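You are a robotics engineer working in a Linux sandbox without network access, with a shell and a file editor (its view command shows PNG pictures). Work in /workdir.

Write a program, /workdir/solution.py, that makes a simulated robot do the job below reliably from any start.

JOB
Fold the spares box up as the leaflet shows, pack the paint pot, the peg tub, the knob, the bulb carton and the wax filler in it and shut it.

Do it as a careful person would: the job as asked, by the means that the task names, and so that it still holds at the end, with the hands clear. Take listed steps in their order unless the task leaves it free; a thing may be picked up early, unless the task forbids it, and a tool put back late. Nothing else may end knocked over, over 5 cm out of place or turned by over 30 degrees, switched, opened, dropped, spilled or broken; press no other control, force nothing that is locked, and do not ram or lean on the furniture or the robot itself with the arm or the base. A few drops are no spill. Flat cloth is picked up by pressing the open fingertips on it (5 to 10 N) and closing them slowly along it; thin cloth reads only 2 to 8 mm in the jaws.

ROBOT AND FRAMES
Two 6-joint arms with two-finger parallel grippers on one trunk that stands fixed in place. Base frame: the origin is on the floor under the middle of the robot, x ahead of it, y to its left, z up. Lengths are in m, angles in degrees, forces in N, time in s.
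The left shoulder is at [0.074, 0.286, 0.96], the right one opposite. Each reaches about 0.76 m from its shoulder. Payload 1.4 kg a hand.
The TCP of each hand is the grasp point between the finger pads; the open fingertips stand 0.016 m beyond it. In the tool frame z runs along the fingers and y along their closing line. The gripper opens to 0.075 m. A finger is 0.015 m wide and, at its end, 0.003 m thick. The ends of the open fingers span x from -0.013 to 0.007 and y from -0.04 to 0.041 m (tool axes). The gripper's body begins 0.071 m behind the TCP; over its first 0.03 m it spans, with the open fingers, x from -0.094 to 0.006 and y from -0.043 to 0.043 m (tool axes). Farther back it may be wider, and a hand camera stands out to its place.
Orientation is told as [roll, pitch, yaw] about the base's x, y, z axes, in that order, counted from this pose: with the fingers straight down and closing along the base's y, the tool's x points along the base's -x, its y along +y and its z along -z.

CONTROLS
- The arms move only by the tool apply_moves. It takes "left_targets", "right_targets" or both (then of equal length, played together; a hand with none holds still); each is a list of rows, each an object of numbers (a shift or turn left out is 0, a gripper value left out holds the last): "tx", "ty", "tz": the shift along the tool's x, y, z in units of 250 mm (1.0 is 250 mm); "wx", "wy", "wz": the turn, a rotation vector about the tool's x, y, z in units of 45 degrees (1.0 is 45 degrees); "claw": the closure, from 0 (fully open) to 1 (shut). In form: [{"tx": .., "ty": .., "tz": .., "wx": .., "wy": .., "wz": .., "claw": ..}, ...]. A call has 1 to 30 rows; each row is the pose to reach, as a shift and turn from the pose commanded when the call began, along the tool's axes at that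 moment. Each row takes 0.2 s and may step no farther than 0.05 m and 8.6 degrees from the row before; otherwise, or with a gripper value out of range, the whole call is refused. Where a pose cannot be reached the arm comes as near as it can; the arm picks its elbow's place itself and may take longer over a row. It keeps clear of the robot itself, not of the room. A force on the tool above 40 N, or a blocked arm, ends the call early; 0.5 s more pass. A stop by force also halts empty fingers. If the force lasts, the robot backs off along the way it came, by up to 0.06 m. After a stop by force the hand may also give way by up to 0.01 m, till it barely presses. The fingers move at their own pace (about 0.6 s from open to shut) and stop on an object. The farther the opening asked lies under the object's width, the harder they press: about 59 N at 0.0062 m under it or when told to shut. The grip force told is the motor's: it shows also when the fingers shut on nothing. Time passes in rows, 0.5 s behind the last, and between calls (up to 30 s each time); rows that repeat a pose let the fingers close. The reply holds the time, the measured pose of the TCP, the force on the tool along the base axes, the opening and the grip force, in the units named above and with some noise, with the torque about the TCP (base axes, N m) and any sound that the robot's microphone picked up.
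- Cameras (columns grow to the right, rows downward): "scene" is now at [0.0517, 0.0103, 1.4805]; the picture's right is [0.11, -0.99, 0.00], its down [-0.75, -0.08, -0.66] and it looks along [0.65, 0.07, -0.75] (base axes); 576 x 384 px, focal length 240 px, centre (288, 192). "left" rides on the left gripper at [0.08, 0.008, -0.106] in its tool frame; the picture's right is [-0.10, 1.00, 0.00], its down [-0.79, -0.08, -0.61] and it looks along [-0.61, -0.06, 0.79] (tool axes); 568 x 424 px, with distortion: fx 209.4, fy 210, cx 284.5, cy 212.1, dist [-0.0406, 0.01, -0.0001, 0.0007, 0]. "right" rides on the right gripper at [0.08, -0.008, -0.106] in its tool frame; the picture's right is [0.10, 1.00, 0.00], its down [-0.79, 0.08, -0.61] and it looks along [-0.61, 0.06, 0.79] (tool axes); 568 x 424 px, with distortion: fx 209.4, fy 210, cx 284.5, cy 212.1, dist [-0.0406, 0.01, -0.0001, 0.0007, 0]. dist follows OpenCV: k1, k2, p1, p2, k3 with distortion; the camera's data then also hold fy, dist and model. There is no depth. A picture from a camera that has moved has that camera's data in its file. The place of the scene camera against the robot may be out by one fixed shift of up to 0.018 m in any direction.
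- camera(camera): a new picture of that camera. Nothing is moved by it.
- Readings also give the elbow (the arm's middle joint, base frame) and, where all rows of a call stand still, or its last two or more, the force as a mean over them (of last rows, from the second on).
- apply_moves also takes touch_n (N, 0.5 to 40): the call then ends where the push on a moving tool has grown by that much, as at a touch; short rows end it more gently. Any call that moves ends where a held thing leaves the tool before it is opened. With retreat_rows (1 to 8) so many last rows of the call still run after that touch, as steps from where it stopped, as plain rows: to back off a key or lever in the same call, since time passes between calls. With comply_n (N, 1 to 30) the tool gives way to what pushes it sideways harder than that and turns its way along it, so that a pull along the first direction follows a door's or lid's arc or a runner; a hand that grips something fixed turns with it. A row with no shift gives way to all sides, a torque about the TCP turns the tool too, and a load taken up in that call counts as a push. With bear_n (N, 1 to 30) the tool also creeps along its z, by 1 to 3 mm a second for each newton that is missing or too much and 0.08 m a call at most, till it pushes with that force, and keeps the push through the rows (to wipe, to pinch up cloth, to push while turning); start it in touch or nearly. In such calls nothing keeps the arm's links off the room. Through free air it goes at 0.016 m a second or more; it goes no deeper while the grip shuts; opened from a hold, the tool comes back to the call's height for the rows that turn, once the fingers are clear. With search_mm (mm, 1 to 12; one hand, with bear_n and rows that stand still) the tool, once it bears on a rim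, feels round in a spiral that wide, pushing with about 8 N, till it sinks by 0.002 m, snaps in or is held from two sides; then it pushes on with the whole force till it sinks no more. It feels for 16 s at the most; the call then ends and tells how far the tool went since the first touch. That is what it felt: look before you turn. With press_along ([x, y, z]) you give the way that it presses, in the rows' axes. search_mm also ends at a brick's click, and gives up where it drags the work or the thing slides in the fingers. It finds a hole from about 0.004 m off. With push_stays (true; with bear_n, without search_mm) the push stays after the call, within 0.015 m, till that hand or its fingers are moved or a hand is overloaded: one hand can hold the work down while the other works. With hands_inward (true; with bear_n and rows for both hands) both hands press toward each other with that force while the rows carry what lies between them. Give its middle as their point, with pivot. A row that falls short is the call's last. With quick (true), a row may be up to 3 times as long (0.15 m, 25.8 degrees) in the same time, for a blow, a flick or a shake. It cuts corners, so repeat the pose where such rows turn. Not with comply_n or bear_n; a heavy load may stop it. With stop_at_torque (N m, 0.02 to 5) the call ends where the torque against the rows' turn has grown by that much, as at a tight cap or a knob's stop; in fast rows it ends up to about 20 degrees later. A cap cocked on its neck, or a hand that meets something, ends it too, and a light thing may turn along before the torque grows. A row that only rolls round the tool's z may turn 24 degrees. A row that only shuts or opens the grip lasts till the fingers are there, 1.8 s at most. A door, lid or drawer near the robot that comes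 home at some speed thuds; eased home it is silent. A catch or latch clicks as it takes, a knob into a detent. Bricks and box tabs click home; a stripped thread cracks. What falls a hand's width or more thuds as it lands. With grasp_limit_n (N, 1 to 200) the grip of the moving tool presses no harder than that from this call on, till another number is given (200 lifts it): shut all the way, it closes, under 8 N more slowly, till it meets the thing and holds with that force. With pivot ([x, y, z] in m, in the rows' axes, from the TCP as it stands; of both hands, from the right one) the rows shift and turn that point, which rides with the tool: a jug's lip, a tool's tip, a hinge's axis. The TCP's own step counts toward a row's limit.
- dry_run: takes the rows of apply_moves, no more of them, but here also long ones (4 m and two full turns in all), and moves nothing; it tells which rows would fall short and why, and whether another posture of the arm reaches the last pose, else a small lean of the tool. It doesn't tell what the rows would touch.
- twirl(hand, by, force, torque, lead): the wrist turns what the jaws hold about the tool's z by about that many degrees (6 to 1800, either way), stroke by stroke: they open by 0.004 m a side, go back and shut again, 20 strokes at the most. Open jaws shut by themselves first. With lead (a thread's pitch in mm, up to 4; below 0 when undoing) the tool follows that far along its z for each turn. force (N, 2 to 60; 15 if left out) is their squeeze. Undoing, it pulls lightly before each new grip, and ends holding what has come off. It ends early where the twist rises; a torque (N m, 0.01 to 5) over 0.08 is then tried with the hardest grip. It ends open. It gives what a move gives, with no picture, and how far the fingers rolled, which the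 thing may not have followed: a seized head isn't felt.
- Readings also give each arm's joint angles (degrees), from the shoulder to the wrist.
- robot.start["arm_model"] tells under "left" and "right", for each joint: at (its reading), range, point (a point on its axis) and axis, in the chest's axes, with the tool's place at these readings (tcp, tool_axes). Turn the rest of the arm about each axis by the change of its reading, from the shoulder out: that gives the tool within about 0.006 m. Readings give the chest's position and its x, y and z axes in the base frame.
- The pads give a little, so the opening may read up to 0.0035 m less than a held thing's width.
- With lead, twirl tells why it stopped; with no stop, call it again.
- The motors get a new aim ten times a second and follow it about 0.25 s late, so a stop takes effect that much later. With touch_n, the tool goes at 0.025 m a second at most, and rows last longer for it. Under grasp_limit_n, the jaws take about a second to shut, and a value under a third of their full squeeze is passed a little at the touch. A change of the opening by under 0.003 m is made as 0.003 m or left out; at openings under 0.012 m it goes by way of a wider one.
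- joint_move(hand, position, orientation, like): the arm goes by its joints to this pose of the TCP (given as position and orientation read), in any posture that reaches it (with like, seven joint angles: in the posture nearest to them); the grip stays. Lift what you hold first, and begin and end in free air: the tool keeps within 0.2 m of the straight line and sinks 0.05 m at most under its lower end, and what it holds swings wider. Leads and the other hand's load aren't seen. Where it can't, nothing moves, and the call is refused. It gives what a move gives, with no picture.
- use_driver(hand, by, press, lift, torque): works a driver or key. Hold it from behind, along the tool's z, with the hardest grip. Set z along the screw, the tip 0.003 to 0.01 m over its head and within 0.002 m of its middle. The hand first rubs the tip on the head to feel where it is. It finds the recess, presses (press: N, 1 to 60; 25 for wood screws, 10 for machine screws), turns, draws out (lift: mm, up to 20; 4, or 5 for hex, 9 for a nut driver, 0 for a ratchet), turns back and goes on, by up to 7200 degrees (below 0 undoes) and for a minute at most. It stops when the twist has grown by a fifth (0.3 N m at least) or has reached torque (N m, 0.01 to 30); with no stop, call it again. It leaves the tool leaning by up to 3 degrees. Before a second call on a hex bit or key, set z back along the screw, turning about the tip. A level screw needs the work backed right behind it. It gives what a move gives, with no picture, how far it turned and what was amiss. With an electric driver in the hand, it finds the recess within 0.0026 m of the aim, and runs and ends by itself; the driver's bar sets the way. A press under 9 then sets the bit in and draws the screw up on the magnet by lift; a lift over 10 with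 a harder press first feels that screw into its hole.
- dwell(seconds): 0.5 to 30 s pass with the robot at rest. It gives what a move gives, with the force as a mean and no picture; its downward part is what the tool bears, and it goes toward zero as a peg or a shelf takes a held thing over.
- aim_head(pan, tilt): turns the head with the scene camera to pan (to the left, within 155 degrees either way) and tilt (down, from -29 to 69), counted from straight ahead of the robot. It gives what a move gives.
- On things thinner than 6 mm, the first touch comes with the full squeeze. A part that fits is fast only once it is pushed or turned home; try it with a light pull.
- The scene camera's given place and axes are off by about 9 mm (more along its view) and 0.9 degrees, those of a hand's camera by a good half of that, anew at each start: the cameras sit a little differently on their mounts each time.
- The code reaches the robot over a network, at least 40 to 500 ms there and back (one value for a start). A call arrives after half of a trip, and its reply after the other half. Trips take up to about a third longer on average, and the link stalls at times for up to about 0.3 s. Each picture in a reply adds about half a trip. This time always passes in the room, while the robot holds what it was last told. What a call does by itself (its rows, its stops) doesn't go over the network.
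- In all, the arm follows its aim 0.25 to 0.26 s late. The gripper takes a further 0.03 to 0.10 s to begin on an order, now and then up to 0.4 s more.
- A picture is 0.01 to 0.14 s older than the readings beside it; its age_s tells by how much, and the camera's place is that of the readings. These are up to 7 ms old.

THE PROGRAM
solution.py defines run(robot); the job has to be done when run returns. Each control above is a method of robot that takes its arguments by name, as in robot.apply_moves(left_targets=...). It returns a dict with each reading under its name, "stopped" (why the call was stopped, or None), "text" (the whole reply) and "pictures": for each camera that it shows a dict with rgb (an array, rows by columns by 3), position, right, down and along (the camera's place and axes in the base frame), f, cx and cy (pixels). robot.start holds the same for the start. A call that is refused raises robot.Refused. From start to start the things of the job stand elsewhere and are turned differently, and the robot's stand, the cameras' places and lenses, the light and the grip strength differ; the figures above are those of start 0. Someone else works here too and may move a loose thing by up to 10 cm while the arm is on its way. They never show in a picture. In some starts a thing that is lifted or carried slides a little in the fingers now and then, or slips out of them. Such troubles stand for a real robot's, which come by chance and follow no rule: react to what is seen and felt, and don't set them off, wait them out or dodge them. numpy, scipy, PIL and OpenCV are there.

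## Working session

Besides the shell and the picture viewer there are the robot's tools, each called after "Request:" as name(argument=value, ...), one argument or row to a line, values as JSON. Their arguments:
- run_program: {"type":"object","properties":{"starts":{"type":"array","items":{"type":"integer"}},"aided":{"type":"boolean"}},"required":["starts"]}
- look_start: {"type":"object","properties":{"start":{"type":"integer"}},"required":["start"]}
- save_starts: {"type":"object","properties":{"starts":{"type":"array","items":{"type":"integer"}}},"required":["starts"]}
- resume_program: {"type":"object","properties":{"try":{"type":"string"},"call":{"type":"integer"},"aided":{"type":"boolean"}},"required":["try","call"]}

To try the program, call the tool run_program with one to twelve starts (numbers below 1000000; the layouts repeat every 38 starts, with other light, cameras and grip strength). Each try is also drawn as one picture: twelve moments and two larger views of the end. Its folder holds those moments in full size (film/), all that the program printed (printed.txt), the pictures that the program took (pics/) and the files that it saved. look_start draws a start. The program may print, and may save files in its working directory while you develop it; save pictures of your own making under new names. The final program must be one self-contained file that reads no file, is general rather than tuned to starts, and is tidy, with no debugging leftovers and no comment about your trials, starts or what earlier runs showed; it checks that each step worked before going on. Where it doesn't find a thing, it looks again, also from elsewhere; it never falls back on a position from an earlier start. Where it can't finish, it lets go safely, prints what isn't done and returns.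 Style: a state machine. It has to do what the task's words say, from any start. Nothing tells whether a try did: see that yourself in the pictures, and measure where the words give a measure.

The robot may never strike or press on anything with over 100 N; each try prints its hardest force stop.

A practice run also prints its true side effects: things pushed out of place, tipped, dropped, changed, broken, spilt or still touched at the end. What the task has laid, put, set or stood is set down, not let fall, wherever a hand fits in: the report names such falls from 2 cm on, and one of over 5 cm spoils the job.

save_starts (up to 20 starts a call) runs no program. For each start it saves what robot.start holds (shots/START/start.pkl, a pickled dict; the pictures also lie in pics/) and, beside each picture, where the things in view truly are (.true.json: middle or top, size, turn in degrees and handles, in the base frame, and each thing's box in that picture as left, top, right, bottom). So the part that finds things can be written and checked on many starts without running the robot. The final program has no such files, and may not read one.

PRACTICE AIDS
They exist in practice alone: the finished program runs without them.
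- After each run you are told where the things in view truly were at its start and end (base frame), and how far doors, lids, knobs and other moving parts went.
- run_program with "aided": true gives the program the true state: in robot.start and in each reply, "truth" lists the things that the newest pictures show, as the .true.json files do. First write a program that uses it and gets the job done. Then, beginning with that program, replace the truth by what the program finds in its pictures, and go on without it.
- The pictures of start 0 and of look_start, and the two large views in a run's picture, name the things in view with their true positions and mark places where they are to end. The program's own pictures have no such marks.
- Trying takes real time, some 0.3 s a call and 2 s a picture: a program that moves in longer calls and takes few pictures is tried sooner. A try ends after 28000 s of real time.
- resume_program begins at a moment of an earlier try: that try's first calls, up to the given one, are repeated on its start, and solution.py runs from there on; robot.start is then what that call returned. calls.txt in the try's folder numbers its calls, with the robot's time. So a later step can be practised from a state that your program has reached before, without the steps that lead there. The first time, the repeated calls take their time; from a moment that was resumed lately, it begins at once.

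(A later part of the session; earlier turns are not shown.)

```bash
cd /workdir && cat src/7_performer.py src/8_packer.py src/5b_packplan.py
```

```text
# ---------------------------------------------------------------------------------------------
# Carrying the steps out
# ---------------------------------------------------------------------------------------------

class Performer:
    """Carries steps out with the rig, and keeps track of the box."""

    def __init__(self, rig, planner, box):
        self.rig, self.planner, self.box = rig, planner, box

    def angle(self, name):
        return self.box.angles[name]

    def expect(self, angles):
        self.box = self.box.changed(angles)

    def move(self, side, poses, gap=None, step=0.02):
        self.rig.move(side, self.box.pose @ np.array(poses), gap, step)

    def travel(self, side, pose, gap=None, **load):
        """Take a hand through free air to a pose in the work frame."""
        rig, goal = self.rig, self.rig.arms[side].nearest_joints(pose)
        rig.swing(side, self.planner.route(side, rig.joints(side), goal, rig.joints(-side), self.box,
                                           **load), gap)

    def reach(self, side, pose, gap):
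        self.travel(side, self.box.pose @ pose, gap)

    def leave(self, side):
        if norm(vector_from(inv(self.rig.pose(side)) @ parked_pose(side))) > 0.06:
            self.travel(side, parked_pose(side), FULL_GAP)

    def tip(self, side):
        return (inv(self.box.pose) @ self.rig.pose(side))[:3, 3]

    def arrived(self, side, pose, within):
        if norm(self.tip(side) - pose[:3, 3]) > within:
            raise Setback(f'the {SIDE_NAME[side]} hand has slipped off the card')

    def table_offset(self, side, pose):
        """Press lightly on the table, and tell how much higher than in this pose the hand stays."""
        self.press(side, raised(pose, -0.003), 2)
        return np.clip(self.tip(side)[2] - pose[2, 3], -0.002, 0.008)

    def wait(self, seconds):
        self.rig.wait(seconds)

    def jaws(self, side, gap, force=200):
        return self.rig.jaws(side, gap, force)

    def heard(self, sound):
        """Whether there was such a sound since the hands last came clear."""
        return sound in self.rig.sounds

    def grip(self, side, reads):
        gap = self.rig.jaws(side, 0.0)
        if not reads[0] < gap < reads[1]:
            raise Setback(f'the jaws read {gap * 1000:.0f} mm where they should hold the card')

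    def aims(self, side, poses, forces):
        """Where to aim a hand for it to push with these forces at these poses of the box frame."""
        forces = np.array(forces) @ self.box.pose[:3, :3].T
        return [self.rig.arms[side].pushing(self.box.pose @ pose, force) for pose, force in zip(poses, forces)]

    def push(self, side, poses, forces, step=0.01):
        self.rig.move(side, self.aims(side, poses, forces), step=step)

    def press(self, side, pose, force):
        self.push(side, [pose], [-force * Z], 0.005)

    def lever(self, side, path, stride, most):
        """Follow a path against a crease, with no more than so many newtons. The arms are soft:
        the hand is led on from where it has got to, and the box gives with the hand that holds it."""
        path = np.array(path)
        points = path[:, :3, 3]
        lengths = np.r_[0, np.cumsum(norm(np.diff(points, axis=0), axis=1))]
        tangents = unit(np.gradient(points, axis=0))
        rest, held_at = self.box.pose, self.rig.pose(-side)[:2, 3]
        force, last = 0.0, -stride
        while force <= most:
            self.box = self.box.changed(pose=shift(*self.rig.pose(-side)[:2, 3] - held_at) @ rest)
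            at = norm(points - self.tip(side), axis=1).argmin()
            if lengths[at] > lengths[-1] - stride / 4:
                return
            gain, last = (lengths[at] - last) / stride, max(last, lengths[at])
            force = max(0.0, force + np.interp(gain, (0.2, 0.9, 2), (1, 0, -1.5)))
            ahead = min(np.searchsorted(lengths, lengths[at] + stride), len(path) - 1)
            self.push(side, [path[ahead]], [force * tangents[(at + ahead) // 2]], 0.015)
        if lengths[at] < lengths[-1] - stride:
            raise Setback('the card does not give way')

    def steer(self, side, path):
        """Bring the fingertips to each pose in turn, against springy card, by aiming beyond it.
        The box gives with the other hand."""
        rest, held_at, lead = self.box.pose, self.rig.pose(-side)[:2, 3], np.zeros(3)
        for pose in path:
            for _ in range(4):
                self.move(side, [shift(*lead) @ pose], step=0.008)
                self.box = self.box.changed(pose=shift(*self.rig.pose(-side)[:2, 3] - held_at) @ rest)
                miss = pose[:3, 3] - self.tip(side)
                lead = np.clip(lead + 0.8 * miss, -0.012, [0.03, 0.012, 0.012])
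                if norm(miss) < 0.002:
                    break

    def sink(self, side, pose):
        """Lower the hand against friction, no harder than it takes to get to the pose."""
        for force in range(0, 12, 2):
            self.press(side, pose, force)
            if self.tip(side)[2] < pose[2, 3] + 0.001:
                break
        self.move(side, [pose])

    def pinch(self, side, gap):
        """Squeeze and ease off, over and over, till the jaws come this close. Tells if they did."""
        for _ in range(12):
            if self.jaws(side, 0.0) < gap and self.rig.grip_force(side) > 42:
                return True
            self.jaws(side, self.rig.gap(side) + 0.004)
        return False

    def look(self, side):
        """Find the box again as this hand sees it, just before the hand goes for it."""
        pictures = [self.rig.picture(side), self.rig.picture()]
        sighting = Sighting(self.box, pictures, (OWN_CAMERA, OTHER_CAMERA), 0.35)
        if sighting.share < 0.55 or distance_between(place_of(sighting.box.pose), place_of(self.box.pose)) > 0.03:
            raise Setback('the box is not where it was')
        self.box = sighting.box

    def inspect(self, doubtful=()):
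        """Find the box and how far its creases are folded, and park the hands. Returns pictures."""
        order = sorted(SIDE_NAME, key=lambda side: -self.rig.pose(side)[2, 3])
        for views in (watching_pose, facing_pose):
            pictures = []
            for side in order:
                self.travel(side, views(side), FULL_GAP)
            for side in order:
                pictures.append(self.rig.picture(side))
                self.leave(side)
            pictures.insert(0, self.rig.picture())
            sighting = find_box(self.box, pictures, doubtful)
            if sighting.share > 0.62:
                self.box, self.rig.sounds = sighting.box, ''
                return pictures
        raise Setback('the box is not to be seen')

    def slide(self, goal):
        """Slide the box towards a place, as far as the hands can without a new hold."""
        holds, reads, path = self.planner.slide_holds(self.box, self.planner.slide_path(self.box, goal))
        for side, hold in holds.items():
            if reads:
                take(self, side, hold, 0.04, reads)
            else:
                self.reach(side, off_edge(side, hold, 0.05), FULL_GAP)
                self.look(side)
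        path += (place_of(self.box.pose) - path[0]) * np.linspace(1, 0, len(path))[:, None]
        shifts = inv(self.box.pose) @ placed(*path.T)
        if reads:
            self.move(side, shifts @ hold, step=0.015)
            self.box = self.box.changed(pose=placed(*path[-1]))
            let_go(self, side, hold)
        else:
            self.slide_blank(holds, shifts)

    def slide_blank(self, holds, shifts):
        """Carry the flat blank over the table between the pads of both hands."""
        for side, hold in holds.items():
            meet_edge(self, side, hold, 1)
        self.rig.move_together({side: self.aims(side, shifts @ hold, shifts[:, :3, :3] @ [0, -4 * side, -1.5])
                                for side, hold in holds.items()}, step=0.012)
        self.box = self.box.changed(pose=self.box.pose @ shifts[-1])
        self.rig.move_together({side: self.box.pose @ [off_edge(side, hold, height) for height in (0.004, 0.06)]
                                for side, hold in holds.items()}, step=0.01)


class Packer:
    """Keeps track of the spares, and moves them."""

    def __init__(self, do):
        self.do, self.rig, self.room = do, do.rig, do.planner.room
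        self.packed = {}  # their poses in the box frame

    def where(self, name):
        return self.do.box.pose @ self.packed[name] if name in self.packed else self.room.spares[name]

    def note(self, name, pose):
        self.packed.pop(name, None)
        self.room.spares.pop(name, None)
        if in_box(self.do.box, pose[None, :3, 3])[0]:
            self.packed[name] = inv(self.do.box.pose) @ pose
        else:
            self.room.spares[name] = pose

    def find(self, name, pictures, within=2.0, rise=0.0):
        """Look for a spare, first of all where it was. Tells whether it was seen."""
        spare, room = SPARES[name], self.room
        last = self.where(name)[:3, 3] if name in self.packed | room.spares else MAP_POINTS[room.board].mean(0)
        away = norm((MAP_POINTS - last)[..., :2], axis=-1)
        likely = (room.on_table > 0) & (room.to_tall > 0.02) | (room.to_board < 0.02)
        weights = (likely & (away < within) & (MAP_POINTS[..., 0] > BEAM_FRONT)) / (1 + (away / 0.15) ** 2)
        floors = np.where(in_box(self.do.box, MAP_POINTS), CARD, room.board * BOARD_HEIGHT)
        pose, share = spare.fit(pictures, spare.search(pictures, floors, weights), rise)
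        if share > SEEN_SHARE:
            self.note(name, pose)
        return share > SEEN_SHARE

    def look_closely(self, name, side, grasp):
        """See a spare from beside and from above the grasp. Tells whether it was seen."""
        above = raised(backed(grasp, 0.02), 0.065)
        aside = raised(above, 0.03) @ shift(y=np.array([0.09, -0.09, 0.05, -0.05]))
        room = self.do.planner.arm_room(side, aside, parked_pose(-side))
        balls = hand_balls(FULL_GAP)
        room = np.minimum(room, self.do.box.clearance(carry(aside, balls[:, :3]), balls[:, 3]))
        pictures = []
        for view in (aside[np.minimum(room, ENOUGH).argmax()], above):
            self.do.travel(side, view, FULL_GAP)
            pictures.append(self.rig.picture(side))
        planned = self.where(name)
        if not self.find(name, pictures[1:], 0.14):
            return False
        return norm((self.where(name) - planned)[:2, 3]) > 0.04 or self.find(name, pictures, 0.03, 0.018)

    def holds(self, side, spare):
        return 0.55 * spare.width < self.rig.gap(side) < spare.width + 0.006

    def set_down(self, side, spare, pose):
        """Lower a spare till it stands, let go and rise."""
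        rig = self.rig
        rig.move(side, [raised(pose, 0.015)], step=0.012)
        for depth in span(0, 0.028, 0.004):
            rig.move(side, [raised(pose, -depth)], step=0.005)
            height = rig.pose(side)[2, 3] - pose[2, 3]
            if height > 0.005 - depth:
                break
        rig.move(side, [raised(pose, height - 0.002)])
        rig.jaws(side, rig.gap(side) + 0.014, spare.squeeze)
        rig.move(side, [raised(pose, OVER_WALL)], step=0.015)

    def transfer(self, name, plan):
        """Move a spare as planned, unless a close look shows that it stands otherwise."""
        rig, spare, side, planned = self.rig, SPARES[name], plan.side, self.where(name)
        if not self.look_closely(name, side, planned @ turn(Z, plan.heading) @ plan.hold):
            raise Lost(name)
        seen = self.where(name)
        turned = wrap(place_of(seen)[2] - place_of(planned)[2], 180) * (not spare.round)
        if norm((seen - planned)[:2, 3]) > 0.025 or abs(turned) > 20:
            return
        grasp = shift(*seen[:3, 3]) @ turn(Z, place_of(planned)[2] + turned + plan.heading) @ plan.hold
        lifted = raised(grasp, OVER_WALL - seen[2, 3])
        rig.move(side, [raised(grasp, 0.045)], spare.gap)
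        rig.move(side, [grasp, grasp], step=0.01)
        rig.jaws(side, 0.0, spare.squeeze)
        if not self.holds(side, spare):
            raise Setback(f'the jaws missed the {name}')
        goal, box = plan.goal, self.do.box
        load = np.c_[carry(inv(plan.hold), spare.hull[::2]), np.zeros(len(spare.hull[::2]))]
        self.note(name, shift(*goal[:3, 3] * [1, 1, 0]))
        self.room.spares.pop(name, None)
        try:
            rig.move(side, [lifted], step=0.012)
            self.do.travel(side, raised(goal @ plan.hold, OVER_WALL), load=load)
            if name in self.packed:
                self.do.look(side)
                goal = self.do.box.pose @ inv(box.pose) @ goal
            self.set_down(side, spare, goal @ plan.hold)
        except Setback:
            goal = shift(*rig.pose(side)[:2, 3])
            rig.wait(1)
            if self.holds(side, spare) and rig.grip_force(side) > 3:
                rig.move(side, [raised(rig.pose(side), max(0, lifted[2, 3] - rig.pose(side)[2, 3]))])
                self.do.travel(side, lifted, load=load)
                self.set_down(side, spare, grasp)
                goal = seen
            raise
        finally:
            self.note(name, goal)


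# ---------------------------------------------------------------------------------------------
# Planning the packing
# ---------------------------------------------------------------------------------------------

HOLDS = list(itertools.product((10, 0, 20, -15, 30, 38, 45, 52), (0, 10, -10)))  # pitch and lean
HEADINGS = np.arange(-180, 180, 15.0)
OVER_WALL = 0.075  # how high a spare's underside is carried
INSIDE = np.array([[-0.048, -0.088], [0.066, 0.088]])  # what the lid's flap and wings leave free
Transfer = collections.namedtuple('Transfer', 'worth room side heading hold goal')


def reach_into_box(do, side, pitch, heading):
    """What packing asks of the box's place: a hand gets to each spare's slot."""
    for spare in SPARES.values():
        pose = shift(*spare.slot) @ turn(Z, heading * spare.round) @ spare.hold(pitch, 0)
        do.move(side, [raised(pose, OVER_WALL), pose])


class PackPlan:
    """How one spare gets from where it stands into the box, or else to a handier spot."""

    def __init__(self, planner, box, packed, name):
        self.planner, self.box, self.spare = planner, box, SPARES[name]
        self.start = planner.room.spares[name]
        self.room = copy.copy(planner.room)
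        self.room.spares = ({other: pose for other, pose in planner.room.spares.items() if other != name}
                            | {other: box.pose @ pose for other, pose in packed.items()})
        self.holds = np.array([self.spare.hold(*hold) for hold in HOLDS])
        self.hold_costs = abs(np.array(HOLDS) - [10, 0]) @ [1e-4, 4e-4]

    def hand_room(self, side, poses, gap):
        """The room of a hand that comes down to each pose; fingers need less than the rest."""
        room = self.planner.arms[side].reach(np.stack([poses, raised(poses, OVER_WALL)]))[1].min(0)
        alive, hand = room > 0, hand_balls(gap)
        middles, radii = carry(poses[alive], hand[:, :3]), hand[:, 3]
        fingers = np.arange(len(hand)) < 2 * len(FINGER_BALLS)
        middles[..., fingers, 2] = np.maximum(middles[..., fingers, 2], 0.018) + 0.004
        body = self.planner.arm_room(side, poses[alive], parked_pose(-side), HAND_BALLS)
        off_table = (middles[..., 2] - radii)[..., ~fingers].min(-1)
        radii = radii - 0.008 * fingers
        room[alive] = np.min([room[alive], body, off_table, self.box.clearance(middles, radii),
                              self.room.clearance(middles, radii)], 0)
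        return np.minimum(room, AMPLE - 0.008)

    def slots(self):
        """Free poses in the box, the nearest to the spare's own slot first, and their costs."""
        spare = self.spare
        offsets = np.array(list(itertools.product(span(-0.1, 0.1, 0.01), span(-0.16, 0.16, 0.02), (0, 90))))
        costs = abs(offsets) @ [0.1, 0.1, 5e-5 + spare.round]
        poses = raised(placed(*(offsets + [*spare.slot, 0]).T), CARD)
        hull = carry(poses, spare.hull)
        free = ((hull[..., :2] > INSIDE[0]) & (hull[..., :2] < INSIDE[1])).all((-1, -2))
        for name, pose in self.room.spares.items():
            free &= SPARES[name].clearance(pose, carry(self.box.pose, hull), 0) > 0.006
        order = np.flatnonzero(free)[costs[free].argsort()]
        order = np.r_[order[:1], order[1::1 + len(order) // 10]]
        return self.box.pose @ poses[order], costs[order]

    def spots(self, side):
        """Free poses on the table from which this arm can pack, and their costs."""
        points = MAP_POINTS[54:130:6, ::6].reshape(-1, 3)
        free = np.minimum(Room.read(self.room.on_table, points) - 0.02, Room.read(self.room.to_board, points))
        for things in (self.room, self.box):
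            free = np.minimum(free, things.clearance(points[:, None] + 0.03 * Z, np.zeros(1)) * 1.6)
        far = norm(points - self.planner.arms[side].foot * [1, 1, 0], axis=1)
        costs = 0.15 * np.maximum(abs(far - 0.37) - 0.05, 0) + 0.01 * norm(points - self.start[:3, 3], axis=1)
        costs[(free < 0.047) | (self.box.clearance(points[:, None], np.zeros(1)) < 0.06)] = 1
        order = costs.argsort()[:16:2]
        return shift(*points[order].T), costs[order]

    def best(self, side, goals, costs, headings):
        """The best transfer by this arm to one of these poses, turned by one of these headings."""
        askew = abs(wrap(HEADINGS, 180)) * (not self.spare.round)
        picks = self.hand_room(side, self.start @ turn(Z, HEADINGS)[:, None] @ self.holds, self.spare.gap)
        pick_worth = picks - np.where(askew > 46, 1, 2e-4 * askew)[:, None]
        pick_worth += 0.01 * self.planner.arms[side].reach(self.start @ turn(Z, HEADINGS) @ self.holds[0])[1][:, None]
        holds = np.argsort(self.hold_costs - pick_worth.max(0))[:8]
        goals = (goals[:, None] @ turn(Z, headings)).reshape(-1, 4, 4)
        lays = self.hand_room(side, goals[:, None] @ self.holds[holds], self.spare.width + 0.012)
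        lay_worth = lays - np.repeat(costs, len(headings))[:, None]
        lay_worth += 0.01 * self.planner.arms[side].reach(goals @ self.holds[0])[1][:, None]
        plans = []
        for column, hold in enumerate(holds):
            pick, lay = pick_worth[:, hold].argmax(), lay_worth[:, column].argmax()
            room = min(picks[pick, hold], lays[lay, column])
            worth = pick_worth[pick, hold] + lay_worth[lay, column] + room - self.hold_costs[hold]
            plans.append(Transfer(worth, room, side, HEADINGS[pick], self.holds[hold], goals[lay]))
        return max(plans, key=lambda plan: plan.worth)

    def into_box(self, side):
        slots = self.slots()
        if not len(slots[0]):
            raise Setback('there is no room left in the box')
        return self.best(side, *slots, HEADINGS if self.spare.round else np.array([0.0, 180.0]))

    def nearer(self, side, packer):
        return self.best(side, *self.spots(packer), HEADINGS)


def next_transfer(planner, box, packed, packer):
    """The spare to move next and how: straight into the box if any can go there with ease."""
    names = sorted(planner.room.spares, key=lambda name: norm(
        planner.room.spares[name][:2, 3] - planner.arms[packer].foot[:2]))
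    plans, options = {name: PackPlan(planner, box, packed, name) for name in names}, []
    for direct in (True, False):
        for name, side in itertools.product(names, (packer, -packer)):
            transfer = plans[name].into_box(side) if direct else plans[name].nearer(side, packer)
            if direct or norm((transfer.goal - plans[name].start)[:2, 3]) > 0.08:
                options.append((name, transfer))
                if transfer.room > ENOUGH and transfer.worth > 2.5 * ENOUGH:
                    return options[-1]
    return max(options, key=lambda option: option[1].worth)
```

```bash
cd /workdir && cat src/3_vision.py src/3b_spares.py
```

```text
# ---------------------------------------------------------------------------------------------
# Seeing the box
# ---------------------------------------------------------------------------------------------

CARD_WARMTH = 0.1  # log(green / blue) of card above that of the table
EDGE_WIDTH = 3  # pixels on each side of an edge that are compared


def sample(image, pixels):
    pixels = pixels.astype(np.float32).reshape(len(pixels), -1, 2)
    return cv2.remap(image, pixels, None, cv2.INTER_LINEAR, borderMode=cv2.BORDER_REPLICATE)


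class Picture:
    """One picture, with its camera's pose in the work frame."""

    def __init__(self, data, pose, joints=None):
        self.pose, self.joints = pose, joints
        self.focal = np.array([data['f'], data.get('fy', data['f'])])
        self.centre = np.array([data['cx'], data['cy']])
        self.distortion = data.get('dist', [0.0] * 5)
        self.rgb = cv2.GaussianBlur(data['rgb'].astype(np.float32), (0, 0), 0.7)
        red, green, blue = np.moveaxis(np.log(self.rgb + 4), -1, 0)
        self.warmth, self.redness, self.light = green - blue, red - green, (red + green + blue) / 3
        self.colours = self.cardness = self.hidden = None
        self.fingers = np.zeros(self.light.shape, bool)

    def project(self, points, pose=None):
        local = carry(inv(self.pose if pose is None else pose), points)
        x, y = np.moveaxis(local[..., :2] / np.maximum(local[..., 2:], 1e-3), -1, 0)
        k1, k2, p1, p2, k3 = self.distortion
        r = np.minimum(x * x + y * y, 4)
        scale = 1 + r * (k1 + r * (k2 + r * k3))
        bent = np.stack([x * scale + 2 * p1 * x * y + p2 * (r + 2 * x * x),
                         y * scale + p1 * (r + 2 * y * y) + 2 * p2 * x * y], -1)
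        return self.centre + self.focal * bent

    def shows(self, pixels, border=4):
        return ((pixels > border) & (pixels < np.array(self.light.shape[::-1]) - border)).all(-1)

    def silhouette(self, points):
        """The pixels that a convex body covers."""
        corners = cv2.convexHull(np.int32(np.clip(self.project(points), -2000, 2000)))
        return cv2.fillConvexPoly(np.zeros(self.light.shape, np.uint8), corners, 1) > 0

    def sum_over(self, row_sums, points):
        """The sum of an image over a convex body's silhouette, from the sums along its rows."""
        corners = cv2.convexHull(self.project(points).astype(np.float32))[:, 0]
        sides = np.roll(corners, -1, 0) - corners
        along = corners[:, None] + sides[:, None] * (np.arange(8)[:, None] + 0.5) / 8 - [0.5, 0]
        return sample(row_sums, along).mean(1) @ sides[:, 1]

    def card_colours(self, blank):
        """The warmth, brightness and redness of the card, taken from the flat blank."""
        middle = np.array(list(itertools.product(span(-0.12, 0.26, 0.01), span(-0.08, 0.08, 0.01), [0])))
        pixels = self.project(carry(blank.pose, middle))
        pixels = pixels[self.shows(pixels)]
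        values = np.array([sample(image, pixels) for image in (self.warmth, self.light, self.redness)])
        return np.median(values[:, values[1] > np.percentile(values[1], 80) - 0.3], 1)

    def set_colours(self, colours):
        """Tell card from table, and mask what is neither. All things look warmer in the shade."""
        self.colours = colours
        shade = np.maximum(colours[1] - self.light, 0)
        cardness = (self.warmth - colours[0]) / CARD_WARMTH + 1 - shade
        self.cardness = np.clip(cardness, 0, 1).astype(np.float32)
        self.hidden = cv2.dilate(np.float32(cv2.blur(cardness, (3, 3)) < -0.95), np.ones((5, 5)))
        return self

    def expected_edges(self, box, pose):
        """The edges of the box that should show: card against table, or lit against shaded.
        Inner corners are left out, as shadows lie along them."""
        points, outward, normals = box.edges()
        eye = pose[:3, 3]
        distance = norm(points - eye, axis=1)
        sight = (points - eye) / distance[:, None]
        tangents = np.cross(outward, normals)
        across = unit(np.cross(sight, tangents))
        across *= np.sign(dot(across, outward) + 1e-9)[:, None]
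        corners = points + normals * np.sign(dot(across, normals))[:, None] * CARD / 2
        step = (CARD + 1.5 * distance / self.focal[0])[:, None]
        behind = box.first_hit(eye, corners + across * step)[0]
        faces, outline = box.frames()[behind], behind < 0
        lit = (np.sign(dot(faces[:, :3, 2], sight)) * faces[:, 2, 2]
               - np.sign(dot(normals, sight)) * normals[:, 2])
        apart = abs(dot(corners - faces[:, :3, 3], faces[:, :3, 2]) - CARD / 2)
        over_beam = points + (eye - points) * np.clip(BEAM_TOP / eye[2], 0, 1)
        visible = (((1 - box.first_hit(eye, points)[1]) * distance < 0.006)
                   & (np.minimum(points[:, 0], over_beam[:, 0]) > BEAM_FRONT + 0.025)
                   & self.shows(self.project(points, pose)) & (sight @ pose[:3, 2] > 0.3))
        keep = visible & (outline | (abs(lit) > 0.35) & (apart > 0.006))
        return (np.where(outline[:, None], corners, points)[keep], tangents[keep], across[keep],
                np.where(outline, 0, np.sign(lit))[keep], BLANK.edge_panels[keep])

    def match(self, box, pose, reach):
        """Look for the expected edges within so many metres of where they should be."""
        points, tangents, across, shading, panels = self.expected_edges(box, pose)
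        if not len(points):
            return None
        pixels = self.project(points, pose)
        slopes = np.stack([self.project(points + 1e-4 * axis, pose) - pixels
                           for axis in (X, Y, Z)], -1) / 1e-4
        normals = unit(np.einsum('nij,nj->ni', slopes, tangents))[:, ::-1] * [1, -1]
        normals *= np.sign(np.einsum('ni,nij,nj->n', normals, slopes, across))[:, None]
        slopes = np.einsum('ni,nij->nj', normals, slopes)
        window = np.clip(reach * norm(slopes, axis=1), 1.5, 30)
        half = int(window.max()) + 2
        steps = np.arange(-half - EDGE_WIDTH, half + EDGE_WIDTH + 1)
        lines = pixels[:, None] + normals[:, None] * steps[:, None]
        values = np.where(shading[:, None] == 0, sample(self.cardness, lines),
                          shading[:, None] * sample(self.light, lines) / 0.3).astype(np.float32)
        kernel = np.r_[[1.0] * EDGE_WIDTH, 0, [-1.0] * EDGE_WIDTH][None] / EDGE_WIDTH
        inner = slice(EDGE_WIDTH, -EDGE_WIDTH)
        hidden = cv2.filter2D(sample(self.hidden, lines), -1, abs(kernel))[:, inner] > 0.01
        response = cv2.filter2D(values, -1, kernel)[:, inner]
        before, peak, after = response[:, :-2], response[:, 1:-1], response[:, 2:]
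        found = np.where((peak >= before) & (peak >= after) & ~hidden[:, 1:-1],
                         np.clip(peak, 0, 1), 0)
        offsets = (np.arange(1 - half, half)
                   + 0.5 * (before - after) / np.minimum(before - 2 * peak + after, -1e-6))
        worth = found * np.exp(-0.5 * (np.clip(offsets, -99, 99) / window[:, None]) ** 2)
        best = np.arange(len(points)), worth.argmax(1)
        return dict(points=points, panels=panels, slopes=slopes, window=window,
                    offsets=offsets[best], found=(found[best] > 0.45) & (worth[best] > 0.05),
                    worth=worth[best], open=~hidden[:, half], outline=shading == 0)


def edge_jacobians(box, eye, match):
    """How the matched edges move in the picture with the box's place, the creases and the camera."""
    points, slopes = match['points'], match['slopes']
    frames = box.frames()
    axes = np.einsum('pij,pj->pi', frames[:, :3, :3], BLANK.axes)
    pivots = carry(frames, BLANK.pivots[:, None])[:, 0]
    turns = (np.cross(axes, points[:, None] - pivots) * slopes[:, None]).sum(-1)
    of_box = np.c_[slopes[:, :2], np.radians(turns) * BLANK.carried_by[match['panels']]]
    return of_box, -np.c_[slopes, np.cross(points - eye, slopes)]


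def nudged(pose, vector):
    """A camera's pose after a small shift and a small turn about its own place."""
    return shift(*pose[:3, 3]) @ pose_from(vector) @ shift(*-pose[:3, 3]) @ pose


def fit_box(box, pictures, box_slack, camera_slacks, reaches):
    """Fit the box's place and creases, and each camera's pose, to the edges in the pictures.

    The slacks say how far each may be off: x, y, yaw and the creases; each camera's shift and turn.
    Returns the box, the cameras' poses and the information that the edges gave on all of these.
    """
    size = len(box_slack)
    prior = np.diag(np.r_[box_slack, np.repeat(camera_slacks, 3)] ** -2.0)
    change, information = np.zeros(len(prior)), np.zeros_like(prior)

    def state():
        angles = {name: box.angles[name] + by for name, by in zip(BLANK.names[1:], change[3:])}
        poses = [nudged(picture.pose, by) for picture, by in zip(pictures, change[size:].reshape(-1, 6))]
        return Box(placed(*place_of(box.pose) + change[:3]), angles), poses

    for reach in reaches:
        now, poses = state()
        rows, offsets, spreads = [np.zeros((0, len(prior)))], [[]], [[]]
        for k, (picture, pose) in enumerate(zip(pictures, poses)):
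            match = picture.match(now, pose, reach)
            if match is None:
                continue
            row = np.zeros((len(match['points']), len(prior)))
            row[:, :size], row[:, size + 6 * k:size + 6 * k + 6] = edge_jacobians(now, pose[:3, 3], match)
            found = match['found']
            rows.append(row[found])
            offsets.append(match['offsets'][found])
            spreads.append(np.maximum(match['window'] / 4, np.where(match['outline'], 0.7, 1.0))[found])
        rows, offsets, spreads = map(np.concatenate, (rows, offsets, spreads))
        step = np.zeros(len(prior))
        for _ in range(6):
            weights = 0.5 / (spreads ** 2 + (offsets - rows @ step) ** 2)
            information = rows.T @ (rows * weights[:, None])
            step = np.linalg.solve(information + prior, rows.T @ (weights * offsets) - prior @ change)
        change += step
    return *state(), information


def agreement(box, pictures, poses, reach=0.002):
    """For each panel, how many of its edge points are borne out, and how many should be."""
    tally = np.zeros((2, len(BLANK.names)))
    for picture, pose in zip(pictures, poses):
        match = picture.match(box, pose, reach)
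        if match is not None:
            seen = match['open']
            tally += [np.bincount(match['panels'][seen], counts[seen], len(BLANK.names))
                      for counts in (np.minimum(match['worth'] / 0.7, 1), np.ones(len(seen)))]
    return tally


OWN_CAMERA, OTHER_CAMERA = (0.0007, 0.002), (0.003, 0.006)  # slack of a camera's shift and turn
CHAINS = [('back wall', 'lid'), ('front wall', 'wall top', 'inner wall')] + [
    (name,) for name in BLANK.names if name.startswith(('left', 'right', 'lid '))]


class Sighting:
    """The box as it suits some pictures best, starting from a guess that is not far off."""

    def __init__(self, guess, pictures, camera_slacks=(OTHER_CAMERA,) * 3, doubt=1.0):
        self.pictures = pictures
        creases = [1e-3 if guess.is_locked(name) else 8 if guess.angles[name] > 3 else 2
                   for name in BLANK.names[1:]]
        reaches = [reach for reach in (0.03, 0.02, 0.012, 0.007) if reach < 0.035 * doubt]
        slack = np.r_[np.array([0.02, 0.02, 6]) * doubt, np.array(creases) * np.sqrt(doubt)]
        self.box, self.poses, _ = fit_box(guess, pictures, slack, camera_slacks, reaches + [0.004, 0.003])
        self.found, self.expected = agreement(self.box, pictures, self.poses)
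        self.share = self.found.sum() / max(self.expected.sum(), 1)
        self.merit = self.found.sum() - 0.45 * self.expected.sum()

    def belies(self, chain):
        """Whether one of these panels is not seen where it should be."""
        panels = [BLANK.names.index(name) for name in chain]
        return (self.found < 0.62 * self.expected - 2)[panels].any()

    def rescanned(self, chain):
        """The best sighting over all the angles that a chain of creases may have."""
        def merit(box):
            found, expected = agreement(box, self.pictures, self.poses, 0.006 * len(chain)).sum(1)
            return found - 0.45 * expected

        grid = itertools.product(*(span(0, 110 if len(chain) == 1 else 92, 3 + 5 * len(chain)) for _ in chain))
        guesses = sorted((self.box.changed(dict(zip(chain, angles))) for angles in grid), key=merit)
        best = max((Sighting(guess, self.pictures) for guess in guesses[-1 - len(chain):]),
                   key=lambda sighting: sighting.merit)
        return best if best.merit > self.merit + 5 else self


# ---------------------------------------------------------------------------------------------
# The table and what stands on it
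# ---------------------------------------------------------------------------------------------

CELL = 0.005
MAP_CORNER = np.array([0.0, -0.7])
MAP_POINTS = np.stack(np.meshgrid(np.arange(0, 1.0, CELL), np.arange(-0.7, 0.8, CELL), [0.0],
                                  indexing='ij'), -1)[:, :, 0]
WORK_AREA = (abs(MAP_POINTS[..., 0] - 0.45) < 0.25) & (abs(MAP_POINTS[..., 1]) < 0.42)
BOARD_HEIGHT = 0.012


def from_above(picture, image, height=0.0):
    """An image of this picture as a map of the plane at that height."""
    return sample(image, picture.project(MAP_POINTS + height * Z))


def distance_to(mask):
    """A map of the distance to a region; inside of it, less than zero."""
    outside, inside = (cv2.distanceTransform(np.uint8(part), cv2.DIST_L2, 5) for part in (~mask, mask))
    return np.where(mask, 0.5 - inside, outside - 0.5) * CELL


def opened(mask, size):
    disc = cv2.getStructuringElement(cv2.MORPH_ELLIPSE, (size, size))
    return cv2.morphologyEx(mask.astype(np.uint8), cv2.MORPH_OPEN, disc) > 0


def largest_part(mask):
    count, labels, stats, _ = cv2.connectedComponentsWithStats(mask.astype(np.uint8))
    return labels == 1 + stats[1:, 4].argmax() if count > 1 else mask


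def hull_of(mask):
    filled = np.zeros(mask.shape, np.uint8)
    if mask.any():
        cv2.fillConvexPoly(filled, cv2.convexHull(cv2.findNonZero(mask.astype(np.uint8))), 1)
    return filled > 0


def search_box(picture, box, ignore, yaws):
    """Where on the table the outline of the box, folded as it is, suits the scene picture best."""
    card = from_above(picture, picture.cardness) * ~ignore
    eye, middle, size = picture.pose[:3, 3], box.pose[:2, 3], 80
    found = []
    for yaw in yaws:
        shape = np.zeros((2 * size + 1, 2 * size + 1), np.uint8)
        for frame, corners in zip(box.changed(pose=placed(*middle, yaw)).frames(), BLANK.corners):
            corners = carry(frame, corners)
            on_table = eye[:2] + (corners - eye)[:, :2] * eye[2] / (eye[2] - corners[:, 2:])
            cv2.fillPoly(shape, [np.int32((on_table - middle)[:, ::-1] / CELL + size + 0.5)], 1)
        shape = shape.astype(np.float32)
        scores = cv2.filter2D(card, -1, 1.1 * shape - cv2.GaussianBlur(shape, (0, 0), 3))
        best = np.where(WORK_AREA, scores, -np.inf).argmax()
        found.append((scores.flat[best], *MAP_POINTS.reshape(-1, 3)[best, :2], yaw))
    return box.changed(pose=placed(*max(found)[1:]))


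def find_box(guess, pictures, doubtful=()):
    """The box in a scene picture and others, even if it was moved or a fold is not as expected."""
    sighting = Sighting(guess, pictures)
    if sighting.share < 0.75:
        scene, yaw = pictures[0], place_of(guess.pose)[2]
        far = norm(MAP_POINTS - guess.pose[:3, 3], axis=-1) > 0.45
        moved = search_box(scene, guess, far, span(yaw - 60, yaw + 60, 4))
        sighting = max(sighting, Sighting(moved, pictures), key=lambda sighting: sighting.merit)
    for chain in CHAINS:
        if not guess.is_locked(chain[0]) and (set(chain) & set(doubtful) or sighting.belies(chain)):
            sighting = sighting.rescanned(chain)
    return sighting


def search_blank(picture):
    """The flat blank in a first scene picture, whose colours are set on the way."""
    warmth, redness, light = (from_above(picture, image)
                              for image in (picture.warmth, picture.redness, picture.light))
    bright = WORK_AREA & (light > np.percentile(light[WORK_AREA], 75) - 0.2)
    card = bright & (warmth > np.percentile(warmth[bright], 70))
    picture.set_colours([np.median(image[card]) for image in (warmth, light, redness)])
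    board = (redness > picture.colours[2] + 0.04) | (light < picture.colours[1] - 0.3)
    blank = search_box(picture, Box(placed(0.4, 0.0, 0.0)), board, range(-180, 180, 4))
    picture.set_colours(picture.card_colours(blank))
    return blank


class Room:
    """Maps of the table top, the board and the things that stand tall on the table."""

    def __init__(self, picture, blank):
        cardness = (from_above(picture, picture.warmth) - picture.colours[0]) / CARD_WARMTH + 1
        light = from_above(picture, picture.light) - picture.colours[1]
        card = distance_to(blank.clearance(MAP_POINTS[:, :, None], np.zeros(1)) < 0.002) < 0.012
        in_view = picture.shows(picture.project(MAP_POINTS)) & (MAP_POINTS[..., 0] > 0.22)
        wood = (abs(cardness) < 0.55) & (light > -0.55)
        free = largest_part(opened((wood | card) & in_view, 5))
        top = hull_of(opened(free & wood, 5) | in_box(blank, MAP_POINTS))
        white = (cardness < -0.6) & (light > -0.15) & (distance_to(top) < 0.15)
        count, labels = cv2.connectedComponents(opened(top & ~free, 5).astype(np.uint8))
        brown = np.bincount(labels.ravel(), ((cardness > 0.3) * 1.0 - white).ravel(), count)
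        self.board = hull_of(labels == 1 + brown[1:].argmax()) if count > 1 else labels > 0
        tall = opened((top & ~free | white) & in_view & (distance_to(self.board) > 0.03), 7)
        first_row = in_view.any(1).argmax()
        top[:first_row] = top[first_row + 1]
        self.to_board, self.to_tall = distance_to(self.board), distance_to(tall)
        self.on_table = -distance_to(top)
        self.spares = {}  # the poses of those that are not in the box

    @staticmethod
    def read(chart, points):
        cells = np.int32((points[..., :2] - MAP_CORNER) / CELL + 0.5)
        return chart[np.clip(cells[..., 0], 0, chart.shape[0] - 1),
                     np.clip(cells[..., 1], 0, chart.shape[1] - 1)]

    def clearance(self, middles, radii):
        """How far balls (..., balls, 3) are from the board, the spares and what stands tall."""
        board = np.maximum(self.read(self.to_board, middles), middles[..., 2] - BOARD_HEIGHT)
        apart = (np.minimum(board, self.read(self.to_tall, middles)) - radii).min(-1)
        for name, pose in self.spares.items():
            apart = np.minimum(apart, SPARES[name].clearance(pose, middles, radii))
        return apart


# ---------------------------------------------------------------------------------------------
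# The spares
# ---------------------------------------------------------------------------------------------

SEEN_SHARE = 0.45  # so much of a spare's top has to show its colour


class Spare:
    """A spare's shape, the grip that it stands, its place in the box and its colour.

    Its frame is the middle of its underside, with x along its length. Each border (a, b, c) of
    its colour asks for a * redness + b * warmth > c, both counted from those of the card.
    """

    def __init__(self, squeeze, slot, borders, rings=None, size=None):
        self.squeeze, self.slot, self.borders, self.round = squeeze, slot, borders, bool(rings)
        if rings:
            self.hull = np.array([(radius * cos, radius * sin, height) for radius, height in rings
                                  for cos, sin in map(cos_sin, range(0, 360, 30))])
        else:
            self.hull = size * np.array(list(itertools.product((-0.5, 0, 0.5), (-0.5, 0.5), (0, 1))))
        self.length, self.width, self.height = np.ptp(self.hull, axis=0)
        self.gap = min(FULL_GAP, self.width + 0.038)

    def clearance(self, pose, middles, radii):
        """How far balls (..., balls, 3) are from the spare at this pose."""
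        local = carry(inv(pose), middles)
        corner = self.round * self.width / 2
        beside = abs(local[..., :2]) - [self.length / 2 - corner, self.width / 2 - corner]
        beside = np.maximum(norm(np.maximum(beside, 0), axis=-1) - corner, 0)
        return (np.hypot(beside, np.maximum(local[..., 2] - self.height, 0)) - radii).min(-1)

    def coloured(self, picture):
        """For each pixel, from 0 to 1, whether it has the spare's colour."""
        red, warm = picture.redness - picture.colours[2], picture.warmth - picture.colours[0]
        inside = np.min([(a * red + b * warm - c) / np.hypot(a, b) for a, b, c in self.borders], 0)
        lit = np.clip((picture.light - picture.colours[1] + 1.8) / 0.6, 0.3, 1)
        return (np.clip(0.5 + inside / 0.04, 0, 1) * lit * ~picture.fingers).astype(np.float32)

    def evidence(self, picture, pose):
        """For each pixel: 1 if it has the spare's colour, -1 if one from round about the spare."""
        own = self.coloured(picture)
        inner, outer = (picture.silhouette(carry(pose, self.hull + grown * np.sign(self.hull) * [1, 1, 0]))
                        for grown in (0.012, 0.035))
        bins = tuple(np.int32(np.clip(image / 0.015 + 50, 0, 149))
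                     for image in (picture.redness, picture.warmth))
        around = outer & ~inner & ~picture.fingers & (own < 0.2)
        counts = np.zeros((150, 150), np.float32)
        np.add.at(counts, (bins[0][around], bins[1][around]), 1 / max(around.sum(), 1))
        usual = np.clip(cv2.GaussianBlur(counts, (0, 0), 1.3)[bins] / 0.0015, 0, 1)
        return ((own + (1 - own) * (0.5 - 1.5 * usual)) * ~picture.fingers).astype(np.float32)

    def search(self, pictures, floors, weights):
        """The likeliest pose, given maps of what the spare may stand on and of where to expect it."""
        chart = 0
        for picture in pictures:
            pixels = picture.project(MAP_POINTS + (floors + 0.75 * self.height)[..., None] * Z)
            chart = chart + sample(self.coloured(picture), pixels) * picture.shows(pixels)
        chart = cv2.GaussianBlur(chart, (0, 0), 2) - 0.8 * cv2.GaussianBlur(chart, (0, 0), 7)
        best = (chart * weights).argmax()
        return shift(*MAP_POINTS.reshape(-1, 3)[best, :2], floors.flat[best])

    def fit(self, pictures, pose, rise=0.0):
        """The pose that suits the pictures, up to `rise` above or below this one, and how much
        of the spare's top has its colour there. The top counts twice: labels are lower down."""
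        def totals(images):
            return [np.cumsum(image, 1, dtype=np.float32) for image in images]

        def pose_at(place):
            return raised(placed(*place[:3]), pose[2, 3] + rise * np.tanh(place[3]))

        def shares(row_sums, place, hull):
            points = carry(pose_at(place), hull)
            return np.array([picture.sum_over(sums, points)
                             for picture, sums in zip(pictures, row_sums)]) / areas

        def misfit(place):
            both = shares(evidence, place, self.hull) + shares(evidence, place, top)
            return 0.03 * place[3] ** 2 - np.average(both, weights=np.sqrt(areas))

        top = np.maximum(self.hull, [-1, -1, 0.65 * self.height])
        whole = totals(np.ones(picture.light.shape) for picture in pictures)
        place, areas = np.r_[place_of(pose), 0.0], 1.0
        areas = np.maximum(shares(whole, place, top), 1)
        for _ in range(2):
            evidence = totals(self.evidence(picture, pose_at(place)) for picture in pictures)
            start = min((place + [0, 0, yaw, 0] for yaw in range(0, 180, 15)), key=misfit)
            simplex = start + np.vstack([np.zeros(4), np.diag([0.005, 0.005, 10, 0.3])])
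            place = minimize(misfit, start, method='Nelder-Mead',
                             options=dict(initial_simplex=simplex, xatol=0.3, fatol=3e-4)).x
        own = totals(self.coloured(picture) for picture in pictures)
        return pose_at(place), shares(own, place, top).max()

    def hold(self, pitch, lean):
        """A hand's pose on the spare, its open fingertips just clear of what the spare stands on."""
        pose = leaning(LEFT, lean, pitch) @ shift(0.003, 0, 0.01)
        corners = np.array(list(itertools.product((0.007, -0.01), (self.gap / 2, -self.gap / 2), [0])))
        return raised(pose, 0.2 * self.height + 0.001 - carry(pose, corners)[:, 2].min())


SPARES = {
    'paint pot': Spare(25, (0.043, 0.055), [(0, -1, 0.38), (-1, 0, 0.2)],
                       rings=[(0.018, 0), (0.018, 0.036)]),
    'peg tub': Spare(20, (0.015, -0.006), [(1, 1, 0.15), (1, -0.2, 0.03), (-0.6, 1, -0.08)],
                     rings=[(0.021, 0), (0.021, 0.027)]),
    'knob': Spare(25, (0.048, -0.06), [(-2.75, 1, 0.15), (1, 0.4, -0.22)],
                  rings=[(0.008, 0), (0.015, 0.017), (0.015, 0.022), (0.008, 0.028)]),
    'bulb carton': Spare(10, (-0.016, 0.055), [(-1, -0.2, 0.25), (0.3, 1, -0.36)],
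                         size=(0.052, 0.034, 0.032)),
    'wax filler': Spare(12, (-0.011, -0.06), [(1, -1, 0.27), (1, 0, 0.0)],
                        size=(0.068, 0.022, 0.02))}
```

```bash
cd /workdir && cat tmp/p1.py dev/sm dev/lg dev/ed.py; cat dev/off.py
```

```text
exec(open('dev/off.py').read())
import traceback
rooms=pickle.load(open('tmp/rooms.pkl','rb')); errs=pickle.load(open('tmp/errs.pkl','rb'))
AFTER={'left side':{'left side':79},'right side':{'right side':79},'front wall':{'front wall':40},'inner wall':{'front wall':90,'wall top':80,'inner wall':100,'left side':89,'right side':89,'left front ear':90,'right front ear':90},'back wall':{'back wall':42},'lid flap':{'lid flap':68},'packing':{},'lid':{},'left lid wing':{'left lid wing':87},'right lid wing':{'right lid wing':87}}
SH={'left side':'LS','right side':'RS','left front ear':'LFE','right front ear':'RFE','left back ear':'LBE','right back ear':'RBE','front wall':'FW','inner wall':'IW','back wall':'BW','lid flap':'TK','left lid wing':'LW','right lid wing':'RW','packing':'PK','lid':'LID'}
class Rg: camera_seats=Rig(type("R",(),dict(start=pickle.load(open("shots/0/start.pkl","rb"))))).camera_seats
def setup(k):
    rig=Rg(); rig.arms={s:Arm(s) for s in (1,-1)}
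    for s in (1,-1): rig.arms[s].__dict__=errs[k][s]
    room=Room.__new__(Room); room.__dict__=copy.deepcopy(rooms[k][0]); return Planner(rig,room),Box(rooms[k][1])
def why(pl,box,n,place,style):
    P=placed(*place); r=Rehearsal(box); lines=[]; mv=r.move
    def move(side,poses,*a,**k):
        n0=len(r.moments); mv(side,poses,*a,**k); f=[x for x in traceback.extract_stack() if '6_folds' in x.filename or '5b' in x.filename][-1]; lines.extend(['%s:%d'%(f.name[:8],f.lineno)]*(len(r.moments)-n0))
    r.move=move; FOLDS[n].step(r,**style); out=[(pl.box_room(box,P[None])[0],'box')]
    for (side,h,gap,o),ln in zip(r.moments,lines):
        H=(P@h)[None]; O=watching_pose(-side) if o is None else (P@o)[None]; a=pl.arms[side]; j,re=a.reach(H); b=a.balls(j); ob=pl.arms[-side].balls(pl.arms[-side].reach(O)[0]); hand=hand_balls(gap); m=carry(H,hand[:,:3])
        st=np.minimum(j-JOINT_RANGE[0],JOINT_RANGE[1]-j)[0]; t='LR'[side<0]+' '+ln+' '
        out+=[(re[0],t+('j%d'%(st.argmin()+1) if abs(st.min()*METRES_PER_DEGREE-re[0])<1e-6 else 'far')),(trunk_clearance(*b)[0]-.004,t+'trunk'),(ball_clearance(*b,*ob)[0],t+'arm'),(pl.room.clearance(carry(H,hand[:,:3]),hand[:,3])[0],t+'room'),(np.where(m[...,2]<.008,Room.read(pl.room.on_table,m),1).min(),t+'edge')]
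    out.sort(); seen=[]; 
    for v,t in out:
        if v<out[0][0]+.008 and (t[0],t.split()[-1]) not in [(u[0],u.split()[-1]) for _,u in seen]: seen.append((v,t))
    return '; '.join('%s %d'%(t,round(v*1e3)) for v,t in seen[:4])
def plan(k,steps=99,verbose=False):
    pl,box=setup(k)
    if steps<0:
        box=box.changed(AFTER['inner wall']|{'left back ear':82,'right back ear':82},placed(*pl.choose(lambda do:0,{},box,PLACES)[1])); steps=99
    if 1: job=Job.__new__(Job); job.planner=pl; job.do=Rg(); out='%d: '%k; job.tries=collections.Counter()
    for step in LEAFLET[:steps]:
        job.do.angle=lambda n:box.angles[n]; job.to_fold=[n for n in step if n=='packing' or job.is_due(n)]
        while job.to_fold:
            job.do.box=box; room,place,style,n=job.best_fold(pl.best_place); ok=''
            try:
                for it in range(4):
                    if distance_between(place,place_of(box.pose))<.003: break
                    box=box.changed(pose=placed(*pl.slide_holds(box,pl.slide_path(box,place))[-1][-1]))
            except Setback as e: ok='!'+str(e)[:12]
            if verbose>1 or verbose and (room<.012 or ok): out+='\n %s %d %s %s %s %s'%(SH.get(n,n),round(room*1e3),np.int32(place*[100,100,1]),list((style or {}).values()),ok,why(pl,box,n,place,style) if style else '')
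            elif room<.012 or ok: out+='%s %d%s, '%(SH.get(n,n),round(room*1e3),ok)
            r=Rehearsal(box); style and FOLDS[n].step(r,**style); box=box.changed(r.box.angles if style else AFTER.get(n,{n:82}),placed(*place)); job.to_fold.remove(n)
            if n=='packing': pl.room.spares={}
    return out
if __name__=='__main__':
    from multiprocessing import Pool
    ks=[int(a) for a in sys.argv[1:] if a.isdigit()] or range(38); st=[int(a[1:]) for a in sys.argv[1:] if a[0]=='s']
    with Pool(2) as p: R=p.starmap(plan,[(k,st[0] if st else 99,sum(a.count('v') for a in sys.argv[1:])) for k in ks],1)
    print('fine:',*[r[:-2] for r in R if r.endswith(': ')]); print('\n'.join(r for r in R if not r.endswith(': ')))
#!/usr/bin/env python3
"""dev/sm RUN: one summary per start"""
import sys,glob,re
S={'left side':'LS','right side':'RS','left front ear':'LFE','right front ear':'RFE','left back ear':'LBE','right back ear':'RBE','front wall':'FW','inner wall':'IW','back wall':'BW','lid flap':'TK','left lid wing':'LW','right lid wing':'RW','lid':'LID','pack':'P','recover':'~','survey':'sv','calibrate':'cal'}
for d in sorted(glob.glob('/workdir/runs/%s*'%sys.argv[1]),key=lambda d:int(d.split('start')[1])):
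    out=[]
    try: L=open(d+'/log.txt').read().split('\n')
    except Exception: print(d,'no log'); continue
    for i,l in enumerate(L):
        m=re.match(r'== (.*?) #(\d+)',l)
        if m and m[1] not in('recover','survey','calibrate'): out.append(S.get(m[1].replace(' further',''),m[1])+'+'*('further' in m[1]))
        elif l.startswith('Setback'): out.append('[%s]'%l[9:70].replace('the ','').rstrip('.'))
        elif l.startswith(('Not done','END','Done')) or 'Error' in l: out.append(l[:110])
    print(d.split('start')[1]+':',' '.join(out))
#!/bin/bash
for d in runs/$1*; do echo "--- $d"; sed -n "${2:-1},${3:-\$}p" $d/log.txt; done
def sub(f,a,b,n=1):
    f=[x for x in __import__('glob').glob('/workdir/src/%s_*.py'%f)][0] if '/' not in f else f
    s=open(f).read(); assert s.count(a)>=1,(f,a)
    if n==1: assert s.count(a)==1,(f,a,s.count(a))
    open(f,'w').write(s.replace(a,b))
def between(f,a,b,new):
    f=[x for x in __import__('glob').glob('/workdir/src/%s_*.py'%f)][0] if '/' not in f else f
    s=open(f).read(); assert s.count(a)==1,(f,a,s.count(a)); i=s.index(a); j=s.index(b,i+1) if b else len(s)
    open(f,'w').write(s[:i]+new+s[j:])
"""offline helpers: exec the program's source parts + load collected data"""
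import glob, pickle, sys, time
for _f in sorted(glob.glob('/workdir/src/[0-9]*.py')): exec(compile(open(_f).read(),_f,'exec'))
np.set_printoptions(precision=4, suppress=True, linewidth=200)
RUNS={int(d.split('start')[1]):d for d in glob.glob('/workdir/runs/05[5-8]_*')}
def loadrun(d):
    out=pickle.load(open(d+'/data.pkl','rb')); fs=[f for f in sorted(glob.glob(d+'/pics/*.png')) if '000_' not in f]
    for o,f in zip(out,fs): o['pic']['rgb']=cv2.imread(f)[:,:,::-1]; o['file']=f
    return out
def told(d):
    T=shift(*(np.array(d['position'])-[0,0,.74])); T[:3,:3]=Rotation.from_matrix(np.array([d['right'],d['down'],d['along']]).T).as_matrix(); return T
def truebox(truth):
    b=next(t for t in truth if t['name']=='spares box'); return Box(placed(*b['centre'][:2],b['yaw']+90))
def tile(ims,cols,out='/workdir/tmp/a.png'):
    H=max(i.shape[0] for i in ims);W=max(i.shape[1] for i in ims); M=np.zeros((H*((len(ims)+cols-1)//cols),W*cols,3),np.uint8)
    for k,i in enumerate(ims): M[k//cols*H:k//cols*H+i.shape[0],k%cols*W:k%cols*W+i.shape[1]]=i
    cv2.imwrite(out,M[:,:,::-1])
```

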